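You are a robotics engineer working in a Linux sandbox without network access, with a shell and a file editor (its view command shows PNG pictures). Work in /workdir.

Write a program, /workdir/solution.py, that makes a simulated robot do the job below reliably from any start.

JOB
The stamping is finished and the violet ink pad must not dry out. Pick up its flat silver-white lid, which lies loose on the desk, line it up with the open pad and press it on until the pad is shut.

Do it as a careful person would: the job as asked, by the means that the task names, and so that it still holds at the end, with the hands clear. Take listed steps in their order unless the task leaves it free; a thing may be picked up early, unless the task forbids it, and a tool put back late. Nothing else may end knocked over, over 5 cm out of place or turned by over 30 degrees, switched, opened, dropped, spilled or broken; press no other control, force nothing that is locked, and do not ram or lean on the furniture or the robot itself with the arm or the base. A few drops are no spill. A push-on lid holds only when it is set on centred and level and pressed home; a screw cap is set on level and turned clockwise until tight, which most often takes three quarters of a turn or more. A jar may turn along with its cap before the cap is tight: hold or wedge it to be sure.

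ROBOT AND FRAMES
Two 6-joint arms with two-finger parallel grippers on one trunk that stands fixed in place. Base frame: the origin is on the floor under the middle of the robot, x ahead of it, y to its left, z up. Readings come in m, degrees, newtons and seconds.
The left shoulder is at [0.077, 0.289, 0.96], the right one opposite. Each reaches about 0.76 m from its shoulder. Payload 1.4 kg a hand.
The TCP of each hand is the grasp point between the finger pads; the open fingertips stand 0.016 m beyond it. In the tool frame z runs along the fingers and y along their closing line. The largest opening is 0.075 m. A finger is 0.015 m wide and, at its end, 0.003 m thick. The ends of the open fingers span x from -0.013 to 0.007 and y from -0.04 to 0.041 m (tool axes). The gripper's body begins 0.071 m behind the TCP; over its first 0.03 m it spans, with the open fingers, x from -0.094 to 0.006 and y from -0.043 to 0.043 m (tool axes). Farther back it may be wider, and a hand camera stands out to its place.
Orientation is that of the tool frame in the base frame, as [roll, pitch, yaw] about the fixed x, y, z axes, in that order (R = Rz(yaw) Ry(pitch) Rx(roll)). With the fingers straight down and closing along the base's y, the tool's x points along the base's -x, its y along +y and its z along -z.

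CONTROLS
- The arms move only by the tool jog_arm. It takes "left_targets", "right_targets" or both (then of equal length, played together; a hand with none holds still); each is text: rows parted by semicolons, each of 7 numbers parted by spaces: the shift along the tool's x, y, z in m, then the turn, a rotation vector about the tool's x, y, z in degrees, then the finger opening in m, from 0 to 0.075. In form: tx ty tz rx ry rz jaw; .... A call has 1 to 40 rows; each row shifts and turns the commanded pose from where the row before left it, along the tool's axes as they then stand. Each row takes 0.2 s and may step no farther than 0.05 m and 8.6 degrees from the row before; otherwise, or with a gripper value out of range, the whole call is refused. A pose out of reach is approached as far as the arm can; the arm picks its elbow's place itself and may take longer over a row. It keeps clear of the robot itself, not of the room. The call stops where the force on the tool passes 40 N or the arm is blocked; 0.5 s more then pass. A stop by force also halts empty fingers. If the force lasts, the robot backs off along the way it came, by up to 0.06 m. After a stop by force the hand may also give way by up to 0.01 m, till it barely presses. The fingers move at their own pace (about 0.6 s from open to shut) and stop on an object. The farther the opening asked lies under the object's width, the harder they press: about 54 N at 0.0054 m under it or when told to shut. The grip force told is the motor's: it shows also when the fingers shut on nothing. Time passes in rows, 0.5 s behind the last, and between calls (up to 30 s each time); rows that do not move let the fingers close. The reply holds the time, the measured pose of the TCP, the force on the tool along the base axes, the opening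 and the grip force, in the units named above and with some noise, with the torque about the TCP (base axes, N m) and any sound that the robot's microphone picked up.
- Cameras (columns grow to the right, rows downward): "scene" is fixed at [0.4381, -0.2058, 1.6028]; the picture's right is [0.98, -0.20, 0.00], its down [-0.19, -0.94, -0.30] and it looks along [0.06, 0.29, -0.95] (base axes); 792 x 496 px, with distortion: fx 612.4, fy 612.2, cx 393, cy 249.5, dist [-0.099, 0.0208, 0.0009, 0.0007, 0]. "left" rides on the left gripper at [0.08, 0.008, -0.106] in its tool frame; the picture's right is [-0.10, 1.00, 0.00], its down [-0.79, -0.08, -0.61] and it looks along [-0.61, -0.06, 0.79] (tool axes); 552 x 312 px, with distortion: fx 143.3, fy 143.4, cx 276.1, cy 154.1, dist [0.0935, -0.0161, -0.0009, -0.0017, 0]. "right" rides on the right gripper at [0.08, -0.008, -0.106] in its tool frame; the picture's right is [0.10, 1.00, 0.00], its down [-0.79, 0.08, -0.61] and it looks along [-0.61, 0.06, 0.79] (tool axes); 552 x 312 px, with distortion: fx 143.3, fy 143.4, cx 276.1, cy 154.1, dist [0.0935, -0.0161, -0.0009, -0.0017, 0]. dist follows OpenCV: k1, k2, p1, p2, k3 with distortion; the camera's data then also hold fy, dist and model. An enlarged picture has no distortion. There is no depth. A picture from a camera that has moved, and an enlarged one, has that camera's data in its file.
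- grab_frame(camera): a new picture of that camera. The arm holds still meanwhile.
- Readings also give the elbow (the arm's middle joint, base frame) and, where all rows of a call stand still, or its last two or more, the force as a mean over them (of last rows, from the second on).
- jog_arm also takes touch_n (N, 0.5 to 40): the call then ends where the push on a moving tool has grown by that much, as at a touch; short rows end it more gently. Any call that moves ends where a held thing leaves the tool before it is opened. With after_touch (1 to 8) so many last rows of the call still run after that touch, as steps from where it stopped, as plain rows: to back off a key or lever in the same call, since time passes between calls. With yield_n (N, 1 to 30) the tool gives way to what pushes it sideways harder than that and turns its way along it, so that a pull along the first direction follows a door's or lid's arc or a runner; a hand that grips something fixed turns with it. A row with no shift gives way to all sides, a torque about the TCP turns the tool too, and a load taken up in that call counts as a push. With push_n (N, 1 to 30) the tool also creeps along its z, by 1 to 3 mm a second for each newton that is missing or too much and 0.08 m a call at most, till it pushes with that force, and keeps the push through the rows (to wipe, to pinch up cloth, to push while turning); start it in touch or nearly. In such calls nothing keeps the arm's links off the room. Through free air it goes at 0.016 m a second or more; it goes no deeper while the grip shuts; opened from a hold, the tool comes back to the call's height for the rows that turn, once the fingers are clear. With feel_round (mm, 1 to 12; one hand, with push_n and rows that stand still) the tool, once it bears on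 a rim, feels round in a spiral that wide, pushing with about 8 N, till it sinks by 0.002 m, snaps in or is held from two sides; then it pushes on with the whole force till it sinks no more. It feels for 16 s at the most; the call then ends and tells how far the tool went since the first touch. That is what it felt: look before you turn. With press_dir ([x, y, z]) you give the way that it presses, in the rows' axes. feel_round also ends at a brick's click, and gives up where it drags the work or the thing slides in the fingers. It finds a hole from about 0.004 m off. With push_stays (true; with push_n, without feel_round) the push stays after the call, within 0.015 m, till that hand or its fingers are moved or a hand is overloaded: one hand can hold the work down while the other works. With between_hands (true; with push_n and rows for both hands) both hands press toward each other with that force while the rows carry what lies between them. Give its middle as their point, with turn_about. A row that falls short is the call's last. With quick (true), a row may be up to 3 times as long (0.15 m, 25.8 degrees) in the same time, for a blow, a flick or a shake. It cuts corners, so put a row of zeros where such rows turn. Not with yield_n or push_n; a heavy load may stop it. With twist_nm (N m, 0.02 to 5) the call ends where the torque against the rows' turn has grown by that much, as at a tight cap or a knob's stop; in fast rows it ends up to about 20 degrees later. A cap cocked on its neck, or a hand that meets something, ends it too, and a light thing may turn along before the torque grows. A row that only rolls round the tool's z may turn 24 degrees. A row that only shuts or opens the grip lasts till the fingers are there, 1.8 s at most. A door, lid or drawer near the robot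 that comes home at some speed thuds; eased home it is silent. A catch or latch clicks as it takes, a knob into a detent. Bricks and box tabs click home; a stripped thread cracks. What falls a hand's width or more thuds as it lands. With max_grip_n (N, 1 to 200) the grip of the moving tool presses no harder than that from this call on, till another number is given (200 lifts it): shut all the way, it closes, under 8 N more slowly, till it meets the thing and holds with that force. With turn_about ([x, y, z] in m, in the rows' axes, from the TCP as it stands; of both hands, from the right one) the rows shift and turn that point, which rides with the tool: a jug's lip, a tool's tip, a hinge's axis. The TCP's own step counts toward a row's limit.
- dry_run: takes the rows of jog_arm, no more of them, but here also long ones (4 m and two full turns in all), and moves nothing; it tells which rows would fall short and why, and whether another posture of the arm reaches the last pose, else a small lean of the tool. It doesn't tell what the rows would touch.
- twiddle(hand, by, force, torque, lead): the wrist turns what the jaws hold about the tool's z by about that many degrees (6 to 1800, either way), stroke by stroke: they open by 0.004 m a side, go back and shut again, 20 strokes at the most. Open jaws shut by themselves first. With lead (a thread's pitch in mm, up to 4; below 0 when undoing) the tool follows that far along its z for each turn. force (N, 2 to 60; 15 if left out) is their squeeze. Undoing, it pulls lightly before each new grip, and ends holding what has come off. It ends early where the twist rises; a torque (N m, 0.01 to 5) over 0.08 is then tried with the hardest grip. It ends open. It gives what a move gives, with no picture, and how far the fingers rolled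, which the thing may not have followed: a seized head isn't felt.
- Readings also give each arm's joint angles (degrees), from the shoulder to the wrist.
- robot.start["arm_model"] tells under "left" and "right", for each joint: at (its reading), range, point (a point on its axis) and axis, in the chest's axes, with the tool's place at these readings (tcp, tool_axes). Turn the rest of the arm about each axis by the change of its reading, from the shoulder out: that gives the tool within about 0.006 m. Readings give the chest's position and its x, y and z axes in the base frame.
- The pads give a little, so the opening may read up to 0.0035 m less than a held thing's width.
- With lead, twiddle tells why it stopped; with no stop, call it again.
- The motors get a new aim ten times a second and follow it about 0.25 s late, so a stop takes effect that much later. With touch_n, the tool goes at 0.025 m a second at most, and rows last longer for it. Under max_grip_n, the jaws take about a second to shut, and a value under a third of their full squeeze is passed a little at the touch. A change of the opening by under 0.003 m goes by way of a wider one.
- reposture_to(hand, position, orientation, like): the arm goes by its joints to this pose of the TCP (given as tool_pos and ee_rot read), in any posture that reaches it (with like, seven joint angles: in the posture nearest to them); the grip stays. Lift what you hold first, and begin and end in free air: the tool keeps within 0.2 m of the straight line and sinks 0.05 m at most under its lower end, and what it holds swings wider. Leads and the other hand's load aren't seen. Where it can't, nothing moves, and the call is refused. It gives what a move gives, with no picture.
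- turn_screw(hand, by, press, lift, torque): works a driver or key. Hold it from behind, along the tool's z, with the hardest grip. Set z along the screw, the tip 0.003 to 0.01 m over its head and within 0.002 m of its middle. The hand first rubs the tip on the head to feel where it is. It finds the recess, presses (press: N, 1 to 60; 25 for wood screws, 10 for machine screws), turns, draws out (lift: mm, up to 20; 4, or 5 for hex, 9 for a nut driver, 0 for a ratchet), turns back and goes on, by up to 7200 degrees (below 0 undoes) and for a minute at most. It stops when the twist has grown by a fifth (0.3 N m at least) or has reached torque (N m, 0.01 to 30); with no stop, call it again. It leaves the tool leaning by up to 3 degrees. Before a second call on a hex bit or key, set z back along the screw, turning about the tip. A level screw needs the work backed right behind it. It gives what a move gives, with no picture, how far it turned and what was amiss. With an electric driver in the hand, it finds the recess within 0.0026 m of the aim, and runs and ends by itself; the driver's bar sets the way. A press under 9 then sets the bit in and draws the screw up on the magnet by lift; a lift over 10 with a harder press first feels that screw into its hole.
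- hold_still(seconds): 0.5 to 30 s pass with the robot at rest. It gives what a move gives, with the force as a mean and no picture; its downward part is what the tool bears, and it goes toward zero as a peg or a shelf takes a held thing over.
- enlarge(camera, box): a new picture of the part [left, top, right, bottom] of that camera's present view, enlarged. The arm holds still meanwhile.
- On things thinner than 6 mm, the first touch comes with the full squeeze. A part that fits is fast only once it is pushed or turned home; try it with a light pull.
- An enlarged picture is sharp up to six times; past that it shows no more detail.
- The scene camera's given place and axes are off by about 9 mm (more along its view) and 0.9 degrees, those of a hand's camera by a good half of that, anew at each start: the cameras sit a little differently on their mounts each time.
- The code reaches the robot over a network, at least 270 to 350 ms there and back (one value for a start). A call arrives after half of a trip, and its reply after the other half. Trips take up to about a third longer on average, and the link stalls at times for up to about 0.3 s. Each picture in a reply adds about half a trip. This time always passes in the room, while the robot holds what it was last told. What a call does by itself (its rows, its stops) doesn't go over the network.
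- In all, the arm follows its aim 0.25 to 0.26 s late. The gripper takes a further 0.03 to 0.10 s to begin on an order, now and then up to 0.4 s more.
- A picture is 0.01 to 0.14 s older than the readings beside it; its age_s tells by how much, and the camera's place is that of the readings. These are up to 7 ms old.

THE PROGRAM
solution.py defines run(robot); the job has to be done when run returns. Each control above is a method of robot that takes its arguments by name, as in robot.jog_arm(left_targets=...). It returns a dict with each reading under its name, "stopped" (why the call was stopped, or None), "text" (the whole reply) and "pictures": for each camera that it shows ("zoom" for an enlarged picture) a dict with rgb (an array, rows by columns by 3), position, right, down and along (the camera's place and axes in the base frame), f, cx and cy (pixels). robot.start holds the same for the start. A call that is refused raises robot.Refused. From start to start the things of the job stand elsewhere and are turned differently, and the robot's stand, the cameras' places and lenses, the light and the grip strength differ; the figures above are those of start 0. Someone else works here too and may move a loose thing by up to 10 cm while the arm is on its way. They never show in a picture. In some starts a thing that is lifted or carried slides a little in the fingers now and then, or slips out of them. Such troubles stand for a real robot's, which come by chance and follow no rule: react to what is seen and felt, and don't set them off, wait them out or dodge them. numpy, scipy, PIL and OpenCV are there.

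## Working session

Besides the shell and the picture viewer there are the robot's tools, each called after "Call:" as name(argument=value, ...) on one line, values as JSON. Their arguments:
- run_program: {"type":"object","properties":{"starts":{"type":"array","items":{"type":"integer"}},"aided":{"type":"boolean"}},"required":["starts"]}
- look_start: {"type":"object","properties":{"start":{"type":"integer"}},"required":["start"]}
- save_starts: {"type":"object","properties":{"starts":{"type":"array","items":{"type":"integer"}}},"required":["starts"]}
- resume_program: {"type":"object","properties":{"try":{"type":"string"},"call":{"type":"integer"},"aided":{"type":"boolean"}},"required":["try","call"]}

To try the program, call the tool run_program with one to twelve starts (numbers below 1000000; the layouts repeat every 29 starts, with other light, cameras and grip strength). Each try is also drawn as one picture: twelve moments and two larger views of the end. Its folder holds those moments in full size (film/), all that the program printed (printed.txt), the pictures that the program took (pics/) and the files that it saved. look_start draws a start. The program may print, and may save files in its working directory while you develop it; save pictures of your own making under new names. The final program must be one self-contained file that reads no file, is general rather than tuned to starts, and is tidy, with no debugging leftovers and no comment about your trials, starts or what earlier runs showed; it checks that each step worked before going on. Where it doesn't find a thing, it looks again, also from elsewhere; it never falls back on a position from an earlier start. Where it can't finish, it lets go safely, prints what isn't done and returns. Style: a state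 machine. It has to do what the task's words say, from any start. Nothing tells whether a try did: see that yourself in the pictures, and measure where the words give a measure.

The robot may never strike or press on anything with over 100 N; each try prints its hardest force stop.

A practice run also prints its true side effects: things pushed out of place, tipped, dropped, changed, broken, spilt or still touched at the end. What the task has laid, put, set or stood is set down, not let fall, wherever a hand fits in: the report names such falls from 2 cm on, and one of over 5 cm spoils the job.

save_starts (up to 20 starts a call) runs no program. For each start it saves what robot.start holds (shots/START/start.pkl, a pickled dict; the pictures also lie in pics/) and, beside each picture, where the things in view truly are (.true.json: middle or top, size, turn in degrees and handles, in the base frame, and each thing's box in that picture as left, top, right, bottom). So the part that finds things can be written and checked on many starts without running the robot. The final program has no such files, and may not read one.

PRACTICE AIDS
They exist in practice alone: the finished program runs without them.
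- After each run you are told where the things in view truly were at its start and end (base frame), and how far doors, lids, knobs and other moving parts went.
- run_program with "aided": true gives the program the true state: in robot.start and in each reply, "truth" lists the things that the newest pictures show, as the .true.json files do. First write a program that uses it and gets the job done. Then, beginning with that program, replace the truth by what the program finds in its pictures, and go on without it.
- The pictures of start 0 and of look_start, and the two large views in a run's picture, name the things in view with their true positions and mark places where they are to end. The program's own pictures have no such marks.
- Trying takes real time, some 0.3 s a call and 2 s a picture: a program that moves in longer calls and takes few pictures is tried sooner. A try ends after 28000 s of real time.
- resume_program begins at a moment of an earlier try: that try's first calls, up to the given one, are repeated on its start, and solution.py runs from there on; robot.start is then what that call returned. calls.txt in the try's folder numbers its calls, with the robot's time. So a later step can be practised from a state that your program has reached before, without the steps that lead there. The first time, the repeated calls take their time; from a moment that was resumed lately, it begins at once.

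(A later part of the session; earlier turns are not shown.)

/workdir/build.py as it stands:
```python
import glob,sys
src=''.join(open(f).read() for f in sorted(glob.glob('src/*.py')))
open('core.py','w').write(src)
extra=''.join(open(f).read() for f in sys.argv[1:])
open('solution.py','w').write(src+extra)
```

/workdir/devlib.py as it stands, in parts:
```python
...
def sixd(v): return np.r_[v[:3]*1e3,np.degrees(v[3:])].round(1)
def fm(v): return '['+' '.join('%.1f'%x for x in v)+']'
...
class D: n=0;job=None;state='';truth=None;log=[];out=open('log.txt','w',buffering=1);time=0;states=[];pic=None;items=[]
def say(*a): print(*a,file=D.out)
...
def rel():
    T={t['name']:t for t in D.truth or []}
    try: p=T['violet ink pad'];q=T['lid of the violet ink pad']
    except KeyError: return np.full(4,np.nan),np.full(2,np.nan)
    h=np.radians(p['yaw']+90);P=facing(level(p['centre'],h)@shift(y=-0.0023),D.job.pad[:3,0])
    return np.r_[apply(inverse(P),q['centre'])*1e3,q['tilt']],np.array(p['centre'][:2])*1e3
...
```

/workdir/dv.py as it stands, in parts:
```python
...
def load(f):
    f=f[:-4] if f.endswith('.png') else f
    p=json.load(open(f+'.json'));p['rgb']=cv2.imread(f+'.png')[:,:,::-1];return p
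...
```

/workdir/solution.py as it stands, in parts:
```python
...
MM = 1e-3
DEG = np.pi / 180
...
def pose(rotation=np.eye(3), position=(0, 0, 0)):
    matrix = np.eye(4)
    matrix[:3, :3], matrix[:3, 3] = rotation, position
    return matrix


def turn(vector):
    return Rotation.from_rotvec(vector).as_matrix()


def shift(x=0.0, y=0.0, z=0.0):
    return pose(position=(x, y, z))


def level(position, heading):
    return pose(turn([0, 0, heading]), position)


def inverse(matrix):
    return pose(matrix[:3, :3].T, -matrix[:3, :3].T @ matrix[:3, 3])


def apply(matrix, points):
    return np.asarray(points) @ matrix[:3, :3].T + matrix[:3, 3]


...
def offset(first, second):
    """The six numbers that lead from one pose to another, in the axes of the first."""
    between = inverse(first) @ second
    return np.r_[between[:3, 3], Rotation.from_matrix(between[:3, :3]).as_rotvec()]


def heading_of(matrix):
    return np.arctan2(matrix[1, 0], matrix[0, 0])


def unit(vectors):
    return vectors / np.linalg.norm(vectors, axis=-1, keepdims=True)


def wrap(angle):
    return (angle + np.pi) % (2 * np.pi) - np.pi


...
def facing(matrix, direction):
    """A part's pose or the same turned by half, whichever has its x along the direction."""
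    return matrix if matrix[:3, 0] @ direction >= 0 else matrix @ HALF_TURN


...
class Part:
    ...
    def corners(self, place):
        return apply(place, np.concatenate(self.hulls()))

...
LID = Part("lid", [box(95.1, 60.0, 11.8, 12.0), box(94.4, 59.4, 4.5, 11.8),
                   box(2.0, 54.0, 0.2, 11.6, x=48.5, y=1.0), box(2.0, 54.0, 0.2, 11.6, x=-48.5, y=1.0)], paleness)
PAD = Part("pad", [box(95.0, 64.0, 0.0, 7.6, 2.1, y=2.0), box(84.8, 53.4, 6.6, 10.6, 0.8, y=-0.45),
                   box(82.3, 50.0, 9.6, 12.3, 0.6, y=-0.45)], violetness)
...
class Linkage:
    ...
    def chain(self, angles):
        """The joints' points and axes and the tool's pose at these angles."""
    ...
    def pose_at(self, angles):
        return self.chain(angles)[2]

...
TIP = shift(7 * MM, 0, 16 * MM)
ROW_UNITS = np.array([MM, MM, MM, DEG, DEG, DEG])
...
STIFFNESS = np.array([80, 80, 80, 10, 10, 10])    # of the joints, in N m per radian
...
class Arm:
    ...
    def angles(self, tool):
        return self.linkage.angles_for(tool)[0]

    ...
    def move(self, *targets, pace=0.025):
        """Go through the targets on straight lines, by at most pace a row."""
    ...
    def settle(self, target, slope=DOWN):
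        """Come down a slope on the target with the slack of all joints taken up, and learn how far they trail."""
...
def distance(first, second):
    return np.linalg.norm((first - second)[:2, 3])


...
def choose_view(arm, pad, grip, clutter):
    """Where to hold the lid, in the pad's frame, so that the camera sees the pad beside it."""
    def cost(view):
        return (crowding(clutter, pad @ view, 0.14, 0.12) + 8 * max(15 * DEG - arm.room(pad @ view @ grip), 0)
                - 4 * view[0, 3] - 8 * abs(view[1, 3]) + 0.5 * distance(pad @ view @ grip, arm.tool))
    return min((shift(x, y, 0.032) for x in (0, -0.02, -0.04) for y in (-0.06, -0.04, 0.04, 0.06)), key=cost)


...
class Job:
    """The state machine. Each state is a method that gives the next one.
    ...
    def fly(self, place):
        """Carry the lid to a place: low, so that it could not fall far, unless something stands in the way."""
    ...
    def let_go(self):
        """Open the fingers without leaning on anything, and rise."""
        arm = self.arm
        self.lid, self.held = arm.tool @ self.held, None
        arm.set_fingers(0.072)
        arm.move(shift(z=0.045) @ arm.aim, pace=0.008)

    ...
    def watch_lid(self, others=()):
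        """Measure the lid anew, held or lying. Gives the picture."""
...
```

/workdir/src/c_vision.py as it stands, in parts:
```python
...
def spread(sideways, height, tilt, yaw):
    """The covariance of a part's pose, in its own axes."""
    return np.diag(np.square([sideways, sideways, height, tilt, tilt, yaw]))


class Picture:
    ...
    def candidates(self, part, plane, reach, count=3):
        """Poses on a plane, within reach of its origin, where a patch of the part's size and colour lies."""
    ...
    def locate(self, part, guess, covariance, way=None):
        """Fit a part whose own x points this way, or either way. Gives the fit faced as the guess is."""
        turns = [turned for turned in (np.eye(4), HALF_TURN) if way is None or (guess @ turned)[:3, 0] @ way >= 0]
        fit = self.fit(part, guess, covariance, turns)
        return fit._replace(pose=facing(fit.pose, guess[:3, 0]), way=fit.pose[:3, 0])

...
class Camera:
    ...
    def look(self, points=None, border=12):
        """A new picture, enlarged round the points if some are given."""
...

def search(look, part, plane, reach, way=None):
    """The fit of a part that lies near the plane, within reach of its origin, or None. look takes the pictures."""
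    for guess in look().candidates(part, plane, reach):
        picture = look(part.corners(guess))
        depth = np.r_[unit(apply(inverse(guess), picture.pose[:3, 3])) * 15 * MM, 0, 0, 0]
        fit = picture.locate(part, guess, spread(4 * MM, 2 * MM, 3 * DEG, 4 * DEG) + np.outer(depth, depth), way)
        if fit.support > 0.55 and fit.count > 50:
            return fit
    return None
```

```bash
cd /workdir && python3 - <<'E'
import re
s=open('src/c_vision.py').read()
old=s[s.index('def search('):]
new='''def search(look, part, plane, reach, way=None):
    """The fit of a part that lies near the plane, within reach of its origin, or None. look takes the pictures."""
    def doubt(guess, sideways, yaw):
        depth = np.r_[unit(apply(inverse(guess), whole.pose[:3, 3])) * 12 * MM, 0, 0, 0]
        return spread(sideways, 2 * MM, 3 * DEG, yaw) + np.outer(depth, depth)

    whole = look()
    rough = [whole.locate(part, guess, doubt(guess, 8 * MM, 5 * DEG), way)
             for guess in [plane, *whole.candidates(part, plane, reach)]]
    for guess, *_ in sorted(rough, key=lambda fit: -fit.support)[:3]:
        fit = look(part.corners(guess)).locate(part, guess, doubt(guess, 3 * MM, 3 * DEG), way)
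        if fit.support > 0.55 and fit.count > 50:
            return fit
    return None
'''
open('src/c_vision.py','w').write(s.replace(old,new))
E
cat > probe3.py <<'E'


# ---- probe 3: views of the pad with truth, then level set-ons
def tp(name):
    t=[t for t in D.truth if t['name']==name][0]
    return level(np.array(t['centre'])-[0,0,0.006],np.radians(t['yaw']+90))
def tpad(): return tp('violet ink pad')@shift(y=-0.0023)
def tlid(): return tp('lid of the violet ink pad')
DATA=[]
class Rec:
    def __init__(s,r): s.r=r;s.last=None
    def __getattr__(s,k):
        def call(**kw):
            o=getattr(s.r,k)(**kw);s.last=o;return o
        return call
def record(j,tag):
    arm=j.arm;j.watch_lid();out=dict(tag=tag,held=j.held,gap=arm.gap,corr=arm.camera.correction,mount=arm.mount,side=arm.side,lid0=j.lid0,pad=j.pad,way=j.pad_way)
    near=apply(j.pad,[(x*MM,y*MM,z*MM) for x in (-52,-20) for y in (-38,38) for z in (0,12)])
    wall=apply(j.lid,[(-0.05,y*MM,z*MM) for y in (-31,31) for z in (0,12)])
    for key,pts in (('full',None),('both',[*LID.corners(j.lid),*PAD.corners(j.pad)]),('near',PAD.corners(j.pad) if tag=='side' else [*near,*wall])):
        arm.look(pts);out[key]=list(arm.camera.robot.last['pictures'].values())[0];out['tool']=arm.tool
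    out['truth']=D.truth;DATA.append(out);pickle.dump(DATA,open('data.pkl','wb'))
def from_truth(j):
    L=facing(tlid(),j.lid[:3,0]);P=facing(tpad(),j.pad[:3,0])
    R=turn([0,0,wrap(heading_of(j.lid0)-j.h0+np.pi/2)%np.pi-np.pi/2]);up=j.lid0[:3,:3]@turn([0,0,-heading_of(j.lid0)])
    return pose(up@R@P[:3,:3],j.lid[:3,3]+up@R@(P[:3,3]-L[:3,3]))
def carry(j):
    D.state='carry';arm=j.arm;arm.camera.robot=Rec(arm.camera.robot)
    j.pad=from_truth(j)
    v=choose_view(arm,j.pad,inverse(j.held),j.clutter);sg=np.sign(v[1,3])
    j.fly(j.pad@shift(-0.01,sg*0.08,0.045));j.watch_lid();j.pad=from_truth(j);record(j,'side')
    j.fly(j.pad@shift(0,0,0.06));j.watch_lid();j.pad=from_truth(j)
    ps=[]
    for h in (50,38,28,20,14):
        arm.settle(j.pad@shift(z=h*MM)@inverse(j.held));record(j,h);ps.append(from_truth(j)[:3,3])
    j.pad=pose(j.pad[:3,:3],np.mean(ps[1:],axis=0))
    ang=np.random.default_rng(int(D.time*1000)).integers(8)*np.pi/4
    for r in (4,3,2.3,1.6,1,0,0,0):
        x,y=r*np.cos(ang)*MM,r*np.sin(ang)*MM
        hov=shift(x,y,0.014);p0=tpad()
        for k in range(5):
            arm.settle(j.pad@hov@inverse(j.held));j.watch_lid();m=offset(j.pad@hov,j.lid)
            if (abs(m)<np.array([0.8,0.7,3,0.7,0.7,0.7])*ROW_UNITS).all(): break
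        row=['aim %.1f %.1f n%d hov'%(x*1e3,y*1e3,k+1)+fm(sixd(offset(j.pad,j.lid)))]
        def note(t): row.append(t+' est'+fm(sixd(offset(j.pad,arm.tool@j.held))[[0,1,2,4]])+' T'+fm(rel()[0])+' F%.0f p%.0f%s'%(arm.force[2],distance(tpad(),p0)*1e3,' SNAP'*arm.snapped))
        z=offset(j.pad,j.lid)[2]
        arm.move(shift(*j.pad[:3,2]*(0.004-z))@arm.aim,pace=0.002);note('down')
        a0=arm.angles(arm.aim);pts,axes,_=arm.linkage.chain(a0);lead=np.cross(axes,(arm.tool@TIP)[:3,3]-pts)@-j.pad[:3,2]/STIFFNESS
        f0=0
        for f in (6,16):
            arm.move(*(arm.linkage.pose_at(a0+lead*n) for n in [*np.linspace(f0,f,6)[1:],f]));f0=f;note('%dN'%f)
            if arm.snapped: break
        arm.move(*(arm.linkage.pose_at(a0+lead*n) for n in np.linspace(f0,0,6)[1:]))
        say('TRIAL',' | '.join(row))
        if arm.snapped: j.let_go();return None
        arm.move(shift(z=0.025)@arm.aim,pace=0.006);j.watch_lid()
        j.pad=shift(*(tpad()-p0)[:3,3])@j.pad
Job.carry=carry
_grasp=Job.grasp
def grasp(j):
    _sf=j.arm.set_fingers
    def sf(o,**k):
        if o==0.0: j.lid0=j.lid;j.h0=heading_of(tlid())
        return _sf(o,**k)
    j.arm.set_fingers=sf
    return _grasp(j)
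Job.grasp=grasp
MOST_VISITS=2
E
python3 build.py devlib.py probe3.py && python3 -c "import ast;ast.parse(open('solution.py').read())"; python3 - <<'E'
import json,glob
for s in range(29):
    T={t['name']:t for t in (lambda d:d if isinstance(d,list) else d.get('things',d))(json.load(open(f'/workdir/shots/{s}/pics/000_scene.true.json')))}
    p=T.get('violet ink pad');l=T.get('lid of the violet ink pad')
    print(s,p and (p['centre'][:2],p['yaw']+90),l and (l['centre'][:2],l['yaw']+90),end=' | ' if s%2==0 else '\n')
E
```

```text
0 ([0.657, -0.058], 123.0) ([0.53, 0.03], 0.0) | 1 ([0.412, -0.052], -30.0) ([0.48, 0.08], 0.0)
2 ([0.493, -0.014], 177.0) ([0.48, 0.08], 0.0) | 3 ([0.377, -0.003], 0.0) ([0.48, 0.08], 0.0)
4 ([0.54, -0.07], 248.0) ([0.48, 0.03], 0.0) | 5 ([0.607, -0.078], 184.0) ([0.53, 0.03], 0.0)
6 ([0.57, -0.017], -15.0) ([0.53, 0.08], 0.0) | 7 ([0.418, -0.048], 118.0) ([0.48, 0.08], 0.0)
8 ([0.413, -0.049], 150.0) ([0.48, 0.08], 0.0) | 9 ([0.491, 0.008], 139.0) ([0.53, 0.13], 0.0)
10 ([0.535, -0.032], 5.0) ([0.48, 0.08], 0.0) | 11 ([0.504, -0.02], 167.0) ([0.48, 0.08], 0.0)
12 ([0.541, -0.01], -17.0) ([0.48, 0.08], 0.0) | 13 ([0.473, -0.007], -77.0) ([0.53, 0.13], 0.0)
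14 ([0.539, -0.027], 40.0) ([0.48, 0.08], 0.0) | 15 ([0.436, -0.056], 77.0) ([0.48, 0.08], 0.0)
16 ([0.493, 0.0], 169.0) ([0.53, 0.13], 0.0) | 17 ([0.595, -0.026], 2.0) ([0.48, 0.08], 0.0)
18 ([0.437, -0.053], 158.0) ([0.53, 0.08], 0.0) | 19 ([0.442, -0.058], -37.0) ([0.53, 0.08], 0.0)
20 ([0.488, -0.058], 173.0) ([0.53, 0.08], 0.0) | 21 ([0.554, -0.016], 14.0) ([0.53, 0.08], 0.0)
22 ([0.572, -0.029], 190.0) ([0.58, 0.08], 0.0) | 23 ([0.431, -0.07], -83.0) ([0.53, 0.03], 0.0)
24 ([0.506, -0.087], -66.0) ([0.58, 0.03], 0.0) | 25 ([0.539, -0.027], -27.0) ([0.53, 0.08], 0.0)
26 ([0.451, 0.022], 189.0) ([0.53, 0.13], 0.0) | 27 ([0.428, -0.042], 183.0) ([0.53, 0.08], 0.0)
28 ([0.52, -0.022], 174.0) ([0.48, 0.08], 0.0) | 
```

Call:
run_program(starts=[8,39,13,22,4,15,21,27], aided=true)

```text
start 8: the program ran to its end; ended at 186 s after 108 calls; force stops 0; side effects: none; picture: runs/016_start8/film.png
truly, at the start (base frame, m): violet ink pad middle [0.413, -0.049, 0.766], turned 60.0 degrees; lid of the violet ink pad middle [0.48, 0.08, 0.766], turned -90.0 degrees; teal smile stamp middle [0.503, -0.123, 0.782], turned -90.0 degrees; cover of the teal stamp middle [0.503, -0.123, 0.763], turned -90.0 degrees; pink wink stamp middle [0.538, -0.115, 0.782], turned -50.0 degrees; cover of the pink stamp middle [0.538, -0.115, 0.763], turned -50.0 degrees; cream heart stamp middle [0.571, -0.109, 0.782], turned -100.0 degrees; half stamped sheet middle [0.523, -0.241, 0.76], its own corners [[0.363, -0.155, 0.76], [0.389, -0.364, 0.76], [0.684, -0.327, 0.76], [0.658, -0.119, 0.761]], 100% lying open; cover of the cream stamp middle [0.571, -0.109, 0.763], turned -100.0 degrees
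truly, at the end (base frame, m): violet ink pad middle [0.4, -0.041, 0.766], turned 59.0 degrees; lid of the violet ink pad middle [0.402, -0.039, 0.77], turned -121.0 degrees; teal smile stamp middle [0.503, -0.123, 0.782], turned -90.0 degrees; cover of the teal stamp middle [0.503, -0.123, 0.763], turned -90.0 degrees; pink wink stamp middle [0.538, -0.115, 0.782], turned -50.0 degrees; cover of the pink stamp middle [0.538, -0.115, 0.763], turned -50.0 degrees; cream heart stamp middle [0.571, -0.109, 0.782], turned -100.0 degrees; cover of the cream stamp middle [0.571, -0.109, 0.763], turned -100.0 degrees; half stamped sheet middle [0.523, -0.241, 0.76], its own corners [[0.363, -0.155, 0.76], [0.389, -0.364, 0.76], [0.684, -0.327, 0.76], [0.658, -0.119, 0.761]], 100% lying open
Not done: the lid could not be pressed home on the pad.
SP (left tilt 30 along -5 head -30) AG <snap> t=186

start 39: the program ran to its end; ended at 189 s after 109 calls; force stops 0; side effects: none; picture: runs/016_start39/film.png
truly, at the start (base frame, m): violet ink pad middle [0.535, -0.032, 0.766], turned -85.0 degrees; lid of the violet ink pad middle [0.48, 0.08, 0.766], turned -90.0 degrees; teal smile stamp middle [0.503, -0.123, 0.782], turned -90.0 degrees; cover of the teal stamp middle [0.503, -0.123, 0.763], turned -90.0 degrees; pink wink stamp middle [0.538, -0.115, 0.782], turned -50.0 degrees; cover of the pink stamp middle [0.538, -0.115, 0.763], turned -50.0 degrees; cream heart stamp middle [0.571, -0.109, 0.782], turned -100.0 degrees; cover of the cream stamp middle [0.571, -0.109, 0.763], turned -100.0 degrees; half stamped sheet middle [0.523, -0.241, 0.76], its own corners [[0.363, -0.155, 0.76], [0.389, -0.364, 0.76], [0.684, -0.327,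 0.76], [0.658, -0.119, 0.761]], 100% lying open
truly, at the end (base frame, m): violet ink pad middle [0.516, -0.042, 0.766], turned -84.0 degrees; lid of the violet ink pad middle [0.516, -0.044, 0.77], turned -84.0 degrees; teal smile stamp middle [0.503, -0.123, 0.782], turned -90.0 degrees; pink wink stamp middle [0.538, -0.115, 0.782], turned -50.0 degrees; cover of the teal stamp middle [0.503, -0.123, 0.763], turned -90.0 degrees; cover of the pink stamp middle [0.538, -0.115, 0.763], turned -50.0 degrees; cream heart stamp middle [0.571, -0.109, 0.782], turned -100.0 degrees; cover of the cream stamp middle [0.571, -0.109, 0.763], turned -100.0 degrees; half stamped sheet middle [0.523, -0.241, 0.76], its own corners [[0.363, -0.155, 0.76], [0.389, -0.364, 0.76], [0.684, -0.327, 0.76], [0.658, -0.119, 0.761]], 100% lying open
Not done: the lid could not be pressed home on the pad.
SP (right tilt 30 along -5 head 5) AG <snap> t=189

start 13: the program ran to its end; ended at 114 s after 72 calls; force stops 0; side effects: none; picture: runs/016_start13/film.png
truly, at the start (base frame, m): violet ink pad middle [0.473, -0.007, 0.766], turned -167.0 degrees; lid of the violet ink pad middle [0.53, 0.13, 0.766], turned -90.0 degrees; teal smile stamp middle [0.553, -0.073, 0.782], turned -90.0 degrees; cover of the teal stamp middle [0.553, -0.073, 0.763], turned -90.0 degrees; pink wink stamp middle [0.588, -0.065, 0.782], turned -50.0 degrees; cover of the pink stamp middle [0.588, -0.065, 0.763], turned -50.0 degrees; half stamped sheet middle [0.573, -0.191, 0.76], its own corners [[0.413, -0.105, 0.76], [0.439, -0.314, 0.76], [0.734, -0.277, 0.76], [0.708, -0.069, 0.761]], 100% lying open; cream heart stamp middle [0.621, -0.059, 0.782], turned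 -100.0 degrees; cover of the cream stamp middle [0.621, -0.059, 0.763], turned -100.0 degrees
truly, at the end (base frame, m): violet ink pad middle [0.461, -0.001, 0.766], turned -167.0 degrees; lid of the violet ink pad middle [0.458, -0.002, 0.77], turned -166.0 degrees; teal smile stamp middle [0.553, -0.073, 0.782], turned -90.0 degrees; cover of the teal stamp middle [0.553, -0.073, 0.763], turned -90.0 degrees; pink wink stamp middle [0.588, -0.065, 0.782], turned -50.0 degrees; cover of the pink stamp middle [0.588, -0.065, 0.763], turned -50.0 degrees; cream heart stamp middle [0.621, -0.059, 0.782], turned -100.0 degrees; cover of the cream stamp middle [0.621, -0.059, 0.763], turned -100.0 degrees; half stamped sheet middle [0.573, -0.191, 0.76], its own corners [[0.413, -0.105, 0.76], [0.439, -0.314, 0.76], [0.734, -0.277, 0.76], [0.708, -0.069, 0.761]], 100% lying open
Not done: the lid could not be pressed home on the pad.
SP (left tilt 30 along -5 head -77) AG <snap> t=114

start 22: the program ran to its end; ended at 416 s after 228 calls; force stops 0; side effects: violet pad was pushed out of place; violet pad lid is still touched; picture: runs/016_start22/film.png
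truly, at the start (base frame, m): violet ink pad middle [0.572, -0.029, 0.766], turned 100.0 degrees; lid of the violet ink pad middle [0.58, 0.08, 0.766], turned -90.0 degrees; teal smile stamp middle [0.603, -0.123, 0.782], turned -90.0 degrees; cover of the teal stamp middle [0.603, -0.123, 0.763], turned -90.0 degrees; pink wink stamp middle [0.638, -0.115, 0.782], turned -50.0 degrees; cover of the pink stamp middle [0.638, -0.115, 0.763], turned -50.0 degrees; half stamped sheet middle [0.623, -0.241, 0.76], its own corners [[0.463, -0.155, 0.76], [0.489, -0.364, 0.76], [0.784, -0.327, 0.76], [0.758, -0.119, 0.761]], 100% lying open; cream heart stamp middle [0.671, -0.109, 0.782], turned -100.0 degrees; cover of the cream stamp middle [0.671, -0.109, 0.763], turned -100.0 degrees
truly, at the end (base frame, m): violet ink pad middle [0.509, -0.117, 0.766], turned 104.0 degrees; lid of the violet ink pad middle [0.391, -0.155, 0.794], turned -78.0 degrees; teal smile stamp middle [0.604, -0.129, 0.782], turned -89.0 degrees; cover of the teal stamp middle [0.604, -0.129, 0.763], turned -89.0 degrees; pink wink stamp middle [0.638, -0.115, 0.782], turned -50.0 degrees; half stamped sheet middle [0.624, -0.246, 0.76], its own corners [[0.463, -0.161, 0.76], [0.49, -0.369, 0.76], [0.785, -0.331, 0.76], [0.758, -0.123, 0.761]], 100% lying open; cover of the pink stamp middle [0.638, -0.115, 0.763], turned -50.0 degrees; cream heart stamp middle [0.671, -0.109, 0.782], turned -100.0 degrees; cover of the cream stamp middle [0.671, -0.109, 0.763], turned -100.0 degrees
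Not done: the lid could not be pressed home on the pad.
SP (left tilt 42 along -30 head 11) AG <stop:stopped in row 6 (left hand): the held thing left the tool; > recover SP (right tilt 33 along -5 head 10) AG t=415

start 4: the program ran to its end; ended at 257 s after 151 calls; force stops 0; side effects: violet pad lid is still touched; picture: runs/016_start4/film.png
truly, at the start (base frame, m): violet ink pad middle [0.54, -0.07, 0.766], turned 158.0 degrees; lid of the violet ink pad middle [0.48, 0.03, 0.766], turned -90.0 degrees; teal smile stamp middle [0.503, -0.173, 0.782], turned -90.0 degrees; cover of the teal stamp middle [0.503, -0.173, 0.763], turned -90.0 degrees; pink wink stamp middle [0.538, -0.165, 0.782], turned -50.0 degrees; cover of the pink stamp middle [0.538, -0.165, 0.763], turned -50.0 degrees; cream heart stamp middle [0.571, -0.159, 0.782], turned -100.0 degrees; half stamped sheet middle [0.523, -0.291, 0.76], its own corners [[0.363, -0.205, 0.76], [0.389, -0.414, 0.76], [0.684, -0.377, 0.76], [0.658, -0.169, 0.761]], 100% lying open; cover of the cream stamp middle [0.571, -0.159, 0.763], turned -100.0 degrees
truly, at the end (base frame, m): violet ink pad middle [0.532, -0.078, 0.766], turned 158.0 degrees; lid of the violet ink pad middle [0.529, -0.077, 0.777], turned -22.0 degrees; pink wink stamp middle [0.538, -0.165, 0.782], turned -50.0 degrees; cover of the pink stamp middle [0.538, -0.165, 0.763], turned -50.0 degrees; cream heart stamp middle [0.571, -0.159, 0.782], turned -100.0 degrees; cover of the cream stamp middle [0.571, -0.159, 0.763], turned -100.0 degrees; teal smile stamp middle [0.503, -0.173, 0.782], turned -90.0 degrees; cover of the teal stamp middle [0.503, -0.173, 0.763], turned -90.0 degrees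; half stamped sheet middle [0.523, -0.291, 0.76], its own corners [[0.363, -0.205, 0.76], [0.389, -0.414, 0.76], [0.684, -0.377, 0.76], [0.658, -0.169, 0.761]], 100% lying open
Not done: the lid could not be pressed home on the pad.
SP (right tilt 18 along -5 head 68) AG t=257

start 15: the program ran to its end; ended at 140 s after 86 calls; force stops 0; side effects: none; picture: runs/016_start15/film.png
truly, at the start (base frame, m): violet ink pad middle [0.436, -0.056, 0.766], turned -13.0 degrees; teal smile stamp middle [0.503, -0.123, 0.782], turned -90.0 degrees; cover of the teal stamp middle [0.503, -0.123, 0.763], turned -90.0 degrees; lid of the violet ink pad middle [0.48, 0.08, 0.766], turned -90.0 degrees; pink wink stamp middle [0.538, -0.115, 0.782], turned -50.0 degrees; cover of the pink stamp middle [0.538, -0.115, 0.763], turned -50.0 degrees; half stamped sheet middle [0.523, -0.241, 0.76], its own corners [[0.363, -0.155, 0.76], [0.389, -0.364, 0.76], [0.684, -0.327, 0.76], [0.658, -0.119, 0.761]], 100% lying open; cream heart stamp middle [0.571, -0.109, 0.782], turned -100.0 degrees; cover of the cream stamp middle [0.571, -0.109, 0.763], turned -100.0 degrees
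truly, at the end (base frame, m): violet ink pad middle [0.435, -0.051, 0.766], turned -13.0 degrees; lid of the violet ink pad middle [0.438, -0.051, 0.77], turned 167.0 degrees; teal smile stamp middle [0.503, -0.123, 0.782], turned -90.0 degrees; cover of the teal stamp middle [0.503, -0.123, 0.763], turned -90.0 degrees; pink wink stamp middle [0.538, -0.115, 0.782], turned -50.0 degrees; cover of the pink stamp middle [0.538, -0.115, 0.763], turned -50.0 degrees; cream heart stamp middle [0.571, -0.109, 0.782], turned -100.0 degrees; cover of the cream stamp middle [0.571, -0.109, 0.763], turned -100.0 degrees; half stamped sheet middle [0.523, -0.241, 0.76], its own corners [[0.363, -0.155, 0.76], [0.389, -0.364, 0.76], [0.684, -0.327, 0.76], [0.658, -0.119, 0.761]], 100% lying open
Not done: the lid could not be pressed home on the pad.
SP (left tilt 30 along -5 head -105) AG <snap> t=140

start 21: the program ran to its end; ended at 280 s after 168 calls; force stops 0; side effects: none; picture: runs/016_start21/film.png
truly, at the start (base frame, m): violet ink pad middle [0.554, -0.016, 0.766], turned -76.0 degrees; lid of the violet ink pad middle [0.53, 0.08, 0.766], turned -90.0 degrees; teal smile stamp middle [0.553, -0.123, 0.782], turned -90.0 degrees; pink wink stamp middle [0.588, -0.115, 0.782], turned -50.0 degrees; half stamped sheet middle [0.573, -0.241, 0.76], its own corners [[0.413, -0.155, 0.76], [0.439, -0.364, 0.76], [0.734, -0.327, 0.76], [0.708, -0.119, 0.761]], 100% lying open; cream heart stamp middle [0.621, -0.109, 0.782], turned -100.0 degrees
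truly, at the end (base frame, m): violet ink pad middle [0.536, -0.024, 0.766], turned -75.0 degrees; lid of the violet ink pad middle [0.537, -0.026, 0.77], turned -75.0 degrees; teal smile stamp middle [0.553, -0.123, 0.782], turned -90.0 degrees; cover of the teal stamp middle [0.553, -0.123, 0.763], turned -90.0 degrees; pink wink stamp middle [0.588, -0.115, 0.782], turned -50.0 degrees; cover of the pink stamp middle [0.588, -0.115, 0.763], turned -50.0 degrees; cream heart stamp middle [0.621, -0.109, 0.782], turned -100.0 degrees; cover of the cream stamp middle [0.621, -0.109, 0.763], turned -100.0 degrees; half stamped sheet middle [0.573, -0.241, 0.76], its own corners [[0.413, -0.155, 0.76], [0.439, -0.364, 0.76], [0.734, -0.327, 0.76], [0.708, -0.119, 0.761]], 100% lying open
Not done: the lid could not be pressed home on the pad.
SP (right tilt 36 along -30 head 14) AG <stop:stopped in row 6 (right hand): the arm was blocked; the comm> recover put_back SP (left tilt 36 along -30 head 15) AG <snap> t=280

start 27: the program ran to its end; ended at 237 s after 139 calls; force stops 0; side effects: violet pad lid is still touched; picture: runs/016_start27/film.png
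truly, at the start (base frame, m): violet ink pad middle [0.428, -0.042, 0.766], turned 93.0 degrees; teal smile stamp middle [0.553, -0.123, 0.782], turned -90.0 degrees; cover of the teal stamp middle [0.553, -0.123, 0.763], turned -90.0 degrees; pink wink stamp middle [0.588, -0.115, 0.782], turned -50.0 degrees; lid of the violet ink pad middle [0.53, 0.08, 0.766], turned -90.0 degrees; cover of the pink stamp middle [0.588, -0.115, 0.763], turned -50.0 degrees; half stamped sheet middle [0.573, -0.241, 0.76], its own corners [[0.413, -0.155, 0.76], [0.439, -0.364, 0.76], [0.734, -0.327, 0.76], [0.708, -0.119, 0.761]], 100% lying open; cream heart stamp middle [0.621, -0.109, 0.782], turned -100.0 degrees; cover of the cream stamp middle [0.621, -0.109, 0.763], turned -100.0 degrees
truly, at the end (base frame, m): violet ink pad middle [0.405, -0.012, 0.766], turned 92.0 degrees; lid of the violet ink pad middle [0.404, -0.007, 0.778], turned -88.0 degrees; teal smile stamp middle [0.553, -0.123, 0.782], turned -90.0 degrees; cover of the teal stamp middle [0.553, -0.123, 0.763], turned -90.0 degrees; pink wink stamp middle [0.588, -0.115, 0.782], turned -50.0 degrees; cover of the pink stamp middle [0.588, -0.115, 0.763], turned -50.0 degrees; cream heart stamp middle [0.621, -0.109, 0.782], turned -100.0 degrees; cover of the cream stamp middle [0.621, -0.109, 0.763], turned -100.0 degrees; half stamped sheet middle [0.573, -0.241, 0.76], its own corners [[0.413, -0.155, 0.76], [0.439, -0.364, 0.76], [0.734, -0.327, 0.76], [0.708, -0.119, 0.761]], 100% lying open
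Not done: the lid could not be pressed home on the pad.
SP (left tilt 21 along -5 head 4) AG t=236
```

```bash
cd /workdir; for s in 8 39 13 15 21 4 27 22; do echo "== $s"; grep -h "TRIAL\|STOPPED" runs/016_start$s/log.txt | sed 's/TRIAL //; s/\.0\b//g' | cut -c1-250; done; ls runs/016_start8 | grep -v "^d0"
```

```text
== 8
aim 2.8 -2.8 n3 hov[2.7 -3.5 13.8 -0.2 -0 -0.1] | down est[4.3 -2.9 7.5 -0.3] T[4.1 -3.4 8 0] F4 p0 | 6N est[3.3 -3.5 5.9 -0.2] T[4.1 -3.4 8 0] F10 p0 | 16N est[0.6 -3.5 3.1 0.5] T[4.1 -3.4 8 0] F18 p0
aim 2.1 -2.1 n4 hov[1.6 -2.3 15.1 0.1 0.1 0.1] | down est[2.9 -1.3 6.9 -0] T[4.5 -2 8 0] F2 p2 | 6N est[2.2 -2.1 5.2 -0] T[4.5 -2 7 1] F9 p2 | 16N est[-0.6 -2.3 1.9 0.6] T[4.5 -2 7 1] F18 p2
aim 1.6 -1.6 n2 hov[1 -1.8 15.4 0.2 -0.2 0.1] | down est[3.2 -1.4 6.7 -0.3] T[3.6 -2.5 8 0] F4 p1 | 6N est[2.5 -2 4.8 0] T[3.1 -1.7 7 1] F9 p1 | 16N est[-1.1 -2.4 1.6 0.6] T[3.1 -1.7 7 1] F19 p1
aim 1.1 -1.1 n5 hov[-0.2 -2.1 14.4 -0 -0.1 -0.1] | down est[1.9 -1.5 6 -0.2] T[-0 -2.3 7 0] F3 p1 | 6N est[-0.3 -1 2.1 0.3] T[-0.2 -0.1 4 0] F6 p1 SNAP
== 39
aim 2.8 2.8 n1 hov[2.9 3.2 14.8 0.3 -0.1 0.1] | down est[3.6 4 8.1 -0.2] T[4.1 2.9 9 1] F3 p1 | 6N est[2.8 3.4 6.4 -0] T[4.2 3.9 8 1] F8 p0 | 16N est[-0 3.3 3.3 0.4] T[4.2 3.9 8 0] F18 p0
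aim 2.1 2.1 n5 hov[3.4 2.4 15.5 0.1 -0.1 0.1] | down est[3.3 2.3 10.3 -0.3] T[5.1 2.9 11 1] F5 p2 | 6N est[2.5 3.2 7.4 -0.1] T[6.1 2.8 9 2] F9 p2 | 16N est[-0.3 2.2 4.2 0.5] T[6.1 2.8 9 2] F17 p2
aim 1.6 1.6 n2 hov[1.2 1.2 13.5 0.1 0.1 0.3] | down est[2.4 1.3 7.3 -0.1] T[4 2 8 1] F3 p2 | 6N est[1.1 1.6 5.4 0.2] T[4 2 7 1] F9 p2 | 16N est[-2.2 1.1 2 0.8] T[4 2 7 1] F17 p2
aim 1.1 1.1 n2 hov[1.9 1.2 14.7 0.2 -0.1 -0.2] | down est[3 1.2 6.9 -0.2] T[2.9 1 8 1] F4 p0 | 6N est[1.8 1.6 4.9 0] T[2.9 1 7 1] F9 p0 | 16N est[-1.3 0.8 1.4 0.3] T[2.9 1 7 1] F19 p0
aim 0.7 0.7 n1 hov[0.4 0.1 12.2 -0 -0.1 -0.4] | down est[1.2 0.1 7.1 -0.2] T[0.7 -0.8 8 1] F3 p1 | 6N est[-0.8 0.5 4.9 0.3] T[-0.2 0.3 7 1] F8 p0 | 16N est[-4.9 -0.5 -1.2 1.4] T[0.7 -0.8 4 0] F17 p1 SNAP
== 13
aim -2.8 -2.8 n2 hov[-2.5 -3.4 14.1 0 -0 -0] | down est[-1.7 -1.8 7.2 -0.4] T[-1.9 -1.4 8 1] F4 p1 | 6N est[-1.7 -2.3 4.8 -0.7] T[-1.1 -2.6 7 2] F8 p1 | 16N est[-3.2 -4.4 2 -0.2] T[-1.1 -2.6 7 2] F17 p1
aim -2.1 -2.1 n1 hov[-2.3 -2.8 14.3 -0 -0.2 -0] | down est[-1.8 -0.9 4.6 -0.3] T[-0.4 0.4 5 1] F3 p1 | 6N est[-2.2 -2.2 2.2 -0.4] T[-0.7 -0.6 4 1] F7 p1 SNAP
== 15
aim -2.8 2.8 n5 hov[-2 1.5 14.2 -0 -0 0.1] | down est[-2 4.4 7.6 -0.4] T[-0.6 4.7 9 1] F2 p0 | 6N est[-1.5 2.7 4.8 -1] T[0.1 5.9 8 1] F7 p1 | 16N est[-3.1 0.4 1.8 -0.8] T[0.1 5.9 7 1] F17 p1
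aim -2.1 2.1 n5 hov[-0.5 2 14.1 0.2 -0.1 -0.1] | down est[-1.9 3.2 7.6 -0.3] T[-0.3 3.8 9 1] F2 p0 | 6N est[-2.7 0.7 1.8 -0.5] T[-0.4 -0.4 4 1] F7 p3 SNAP
== 21
aim -0 -4 n2 hov[0.4 -4.1 14.2 -0.2 -0.1 -0.1] | down est[2.3 -3.4 9.4 -0.7] T[2.7 -3.5 9 1] F3 p0 | 6N est[1.6 -3.4 7.3 -0.4] T[2.6 -3.6 9 1] F9 p0 | 16N est[-1.7 -3.2 3.5 0.4] T[2.6 -3.6 8 1] F19 p0
aim -0 -3 n5 hov[0.2 -3.9 12.7 0.1 0.2 -0.1] | down est[4.3 -2.6 13.7 -0.9] T[8.5 -0.8 14 1] F4 p5 | 6N est[3.4 -2.6 11.6 -0.7] T[9.5 -1.1 13 1] F10 p5 | 16N est[0.9 -2.7 4.9 -0.3] T[9.5 -1.1 7 5] F18 p5
   STOPPED stopped in row 6 (right hand): the arm was blocked; the commanded pose is now the measured one
aim -2.8 2.8 n5 hov[-3.2 3.2 12.1 -0.2 -0.1 0.1] | down est[-1.6 0.9 9.2 -0.3] T[-0.5 0.4 10 0] F1 p1 | 6N est[-4.2 2.1 2.3 0.4] T[-0.5 0.4 4 0] F6 p3 SNAP
== 4
aim 2.8 -2.8 n1 hov[3.6 -3.4 15.7 0.1 0.2 0.1] | down est[3.8 -3.5 10.5 -0.1] T[3.9 -4 10 1] F6 p0 | 6N est[3.6 -2.6 9 -0.3] T[3.9 -4 10 0] F9 p0 | 16N est[2.8 -0.6 7 -0.5] T[3.9 -4 9 1] F18 p0
aim 2.1 -2.1 n4 hov[1.8 -2.2 13.6 0 0.1 0.1] | down est[1.5 -1.9 7.8 0] T[1.9 -1.6 8 1] F3 p0 | 6N est[0.6 -1 6.5 -0.2] T[1.9 -1.6 7 1] F8 p0 | 16N est[-0.4 0.1 4.6 -0.1] T[1.9 -1.6 7 1] F17 p0
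aim 1.6 -1.6 n1 hov[1 -1.7 11.6 0.3 -0 -0.2] | down est[1.3 -2.4 8.3 -0.4] T[1.3 -2.9 9 1] F2 p0 | 6N est[0.6 -1.5 6.4 -0.3] T[1.3 -2.9 7 1] F8 p0 | 16N est[-0.3 -0.2 4.4 -0.3] T[1.3 -2.9 7 1] F18 p0
aim 1.1 -1.1 n4 hov[1.5 -1 11.6 0.1 -0.1 -0.2] | down est[2 -1.5 8 -0.5] T[2.2 -2.5 8 1] F3 p0 | 6N est[1.3 -0.8 7 -0.3] T[2.2 -2.5 8 1] F6 p0 | 16N est[-0.6 -0.1 4.7 -0.3] T[1.9 -1.6 7 1] F18 p0
aim 0.7 -0.7 n5 hov[0.2 0.8 8.9 0.4 0.3 0] | down est[-0.4 0.9 7.5 0.2] T[-0.2 0.9 8 1] F2 p0 | 6N est[-1.2 1.4 5.4 0.2] T[-0.2 0.9 6 1] F7 p0 | 16N est[-2.8 1.8 3.3 0.8] T[0.2 -0.1 6 1] F16 p0
aim 0 -0 n3 hov[0.1 0 11.1 0 -0.1 -0.1] | down est[0.1 -0.1 8 -0.5] T[0.6 -1 8 1] F1 p0 | 6N est[-0.7 0.5 6.3 -0.8] T[-0.4 -1.4 8 1] F7 p0 | 16N est[-1.8 2.1 4.1 -0.7] T[-0.4 -1.4 7 1] F16 p0
aim 0 -0 n1 hov[0.1 0.5 13.7 0.3 0.2 0.2] | down est[1 -0.7 8.7 -0.2] T[1.9 -1.6 9 1] F1 p0 | 6N est[0.2 0.1 6.3 -0.4] T[1.5 -0.6 8 1] F8 p0 | 16N est[-1.3 1.4 4.3 -0] T[0.6 -1 7 1] F16 p0
aim 0 -0 n2 hov[0.7 0 15.3 0.2 -0.1 0.2] | down est[0.9 -1 7.1 -0.3] T[0.9 -1.9 8 1] F2 p0 | 6N est[0.2 -0.4 6.1 -0.5] T[1.3 -2.9 8 1] F8 p1 | 16N est[-1.1 1.3 3.7 -0.1] T[1.3 -2.9 7 0] F18 p1
== 27
aim 4 0 n2 hov[3.3 0.3 14.2 -0.1 -0.1 -0] | down est[4.1 -0.5 9 -0.1] T[4.1 -0.5 9 1] F4 p0 | 6N est[2.8 -0.8 5.8 0.3] T[4.1 -0.5 8 0] F8 p0 | 16N est[1.5 -0.4 2.6 0.8] T[4.1 -0.5 7 1] F18 p0
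aim 3 0 n1 hov[2.9 0.1 13.7 -0.1 0.2 0.3] | down est[2.8 0.2 7.6 0.2] T[3.1 -0.5 7 1] F3 p0 | 6N est[1.8 -0 5 0.7] T[3.2 0.5 6 0] F7 p1 | 16N est[0.1 0.3 1.5 1.3] T[3.2 0.5 5 2] F17 p1
aim 2.3 0 n2 hov[1.8 0.3 14.6 0.1 0.1 -0.1] | down est[1.6 -0 8 0.2] T[2.1 -0.4 6 1] F4 p0 | 6N est[0.7 -0.3 5.8 0.4] T[2.1 -0.4 6 1] F8 p0 | 16N est[-1.4 -0 2.1 1.2] T[3.1 -0.5 6 2] F17 p0
aim 1.6 0 n1 hov[1.1 -0.2 14.9 -0.1 -0.1 0] | down est[1.3 -0.1 8.2 -0.1] T[3.2 0.5 7 1] F5 p1 | 6N est[0.3 -0.5 5.9 0.3] T[2.2 0.6 6 0] F10 p1 | 16N est[-1.9 -0.8 2 0.9] T[2.2 0.6 6 2] F18 p1
aim 1 0 n2 hov[0.8 -0.5 13.8 0.1 -0.2 0.1] | down est[1.6 -1.7 8.8 -0.5] T[3 -1.5 7 1] F4 p1 | 6N est[0.9 -1.8 7 -0.1] T[3 -1.5 7 1] F10 p1 | 16N est[-2.2 -1.7 3.5 0.6] T[3 -1.5 7 1] F18 p1
aim 0 0 n3 hov[-0.8 0.1 14.2 -0 0.1 0] | down est[0.8 -1.4 8.5 -0.1] T[1.1 -0.3 7 1] F4 p1 | 6N est[-0.2 -1.6 6.7 0.2] T[2.1 -0.4 6 1] F12 p1 | 16N est[-3.3 -0.8 3.7 0.9] T[2.1 -0.4 7 0] F18 p1
aim 0 0 n4 hov[-0.4 0.5 13.4 0.1 0 0.2] | down est[0.2 -0.2 8.8 0] T[2.1 -0.4 7 1] F4 p0 | 6N est[-0.6 -0.4 7.2 0.3] T[1.1 -0.3 8 1] F10 p1 | 16N est[-3.7 -0.1 3.9 0.9] T[1 -0.3 7 0] F18 p1
aim 0 0 n1 hov[-0.7 0.1 14.3 -0.1 0.3 -0.2] | down est[0.3 -0.4 9 0.1] T[1.1 -0.3 8 1] F5 p1 | 6N est[-1 -1 7 0.3] T[1 -0.3 7 1] F10 p1 | 16N est[-3.9 -0.9 4.3 0.9] T[0.1 -0.3 7 1] F19 p1
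== 22
   STOPPED stopped in row 6 (left hand): the held thing left the tool; the commanded pose is now the measured one
aim 4 0 n5 hov[-13.2 -3.7 10.1 0.1 -1.3 0] | down est[-13.6 -3.9 -2 -1] T[-7.4 3.6 11 4] F0 p7 | 6N est[0.7 -0.7 13 -4.6] T[-7.4 3.6 10 3] F8 p7 | 16N est[3.3 -0.1 19.6 -5.6] T[-7.4 3.6 9 3] F19 p7
aim 3 0 n5 hov[-106.6 -18.7 27.4 0.9 -8.1 0.1] | down est[-112.8 -19.6 8.3 -6.3] T[-41.5 -1.1 6 7] F13 p70 | 6N est[-114.3 -20 6.9 -6] T[-41.5 -1.1 6 7] F18 p70 | 16N est[-114.2 -20.1 6.2 -6.2] T[-41.5 -1.1 6 7] F28 p70
aim 2.3 0 n5 hov[-82.2 -13.8 31.6 -0.2 0.1 -0.3] | down est[-81.4 -13.8 14 -0.1] T[-33.2 -3.3 12 1] F4 p42 | 6N est[-81.3 -13.6 10.1 -0.2] T[-33.2 -3.3 8 5] F10 p42 | 16N est[-81.1 -13.8 9 0] T[-33.2 -3.3 8 5] F18 p42
aim 1.6 0 n5 hov[-68.9 -11.6 73.1 0.1 -2.5 -0] | down est[-60.2 -10.1 16.7 -3.5] T[-51.4 -6 14 4] F1 p0 | 6N est[-58.7 -10 11.6 -3.7] T[-51.4 -6 9 4] F6 p0 | 16N est[-57.9 -10.4 7.8 -4.1] T[-51.4 -6 6 8] F16 p0
aim 1 0 n5 hov[-91.6 -13.5 103 0.6 -5 -0.1] | down est[-78.5 -12.4 14.6 -6.2] T[-70.3 -7.4 12 7] F2 p0 | 6N est[-75.1 -12.8 6.7 -7.1] T[-68.4 -7.9 4 10] F6 p0 | 16N est[-65.7 -12.9 0.9 -9.3] T[-67.5 -7 -1 17] F15 p8
aim 0 0 n5 hov[-115.1 -15.5 124.9 2.7 -7.2 -0.3] | down est[-95.2 -9.5 17.1 -8.1] T[-86.4 -4 13 14] F1 p0 | 6N est[-86.1 -9.7 2.5 -10.5] T[-79.4 -4.8 -2 18] F3 p0 | 16N est[-75.3 -10.2 -2.4 -13] T[-77.4 -5.4 -6 22] F13 p8
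aim 0 0 n5 hov[-134.9 -20.9 141.1 1.5 -9.2 -0.2] | down est[-107.6 -13.6 16 -10.3] T[-99.4 -8.4 12 18] F2 p0 | 6N est[-97.5 -13.3 -4.9 -13.4] T[-92.5 -7.5 -8 21] F2 p2 | 16N est[-92.8 -14.5 -8.3 -14.9] T[-92.2 -8.2 -11 24] F13 p4
aim 0 0 n5 hov[-149.8 -23.6 152.7 1.4 -11.3 -0.3] | down est[-117.6 -16.9 17.5 -11.9] T[-110.1 -9.9 14 20] F1 p0 | 6N est[-106.7 -15.8 -2.6 -15.8] T[-100.9 -10.1 -5 24] F2 p0 | 16N est[-99.4 -15.4 -10.8 -17.5] T[-94.8 -10.6 -12 26] F11 p0
calls.txt
data.pkl
film
film.png
log.txt
pics
printed.txt
solution.py
```

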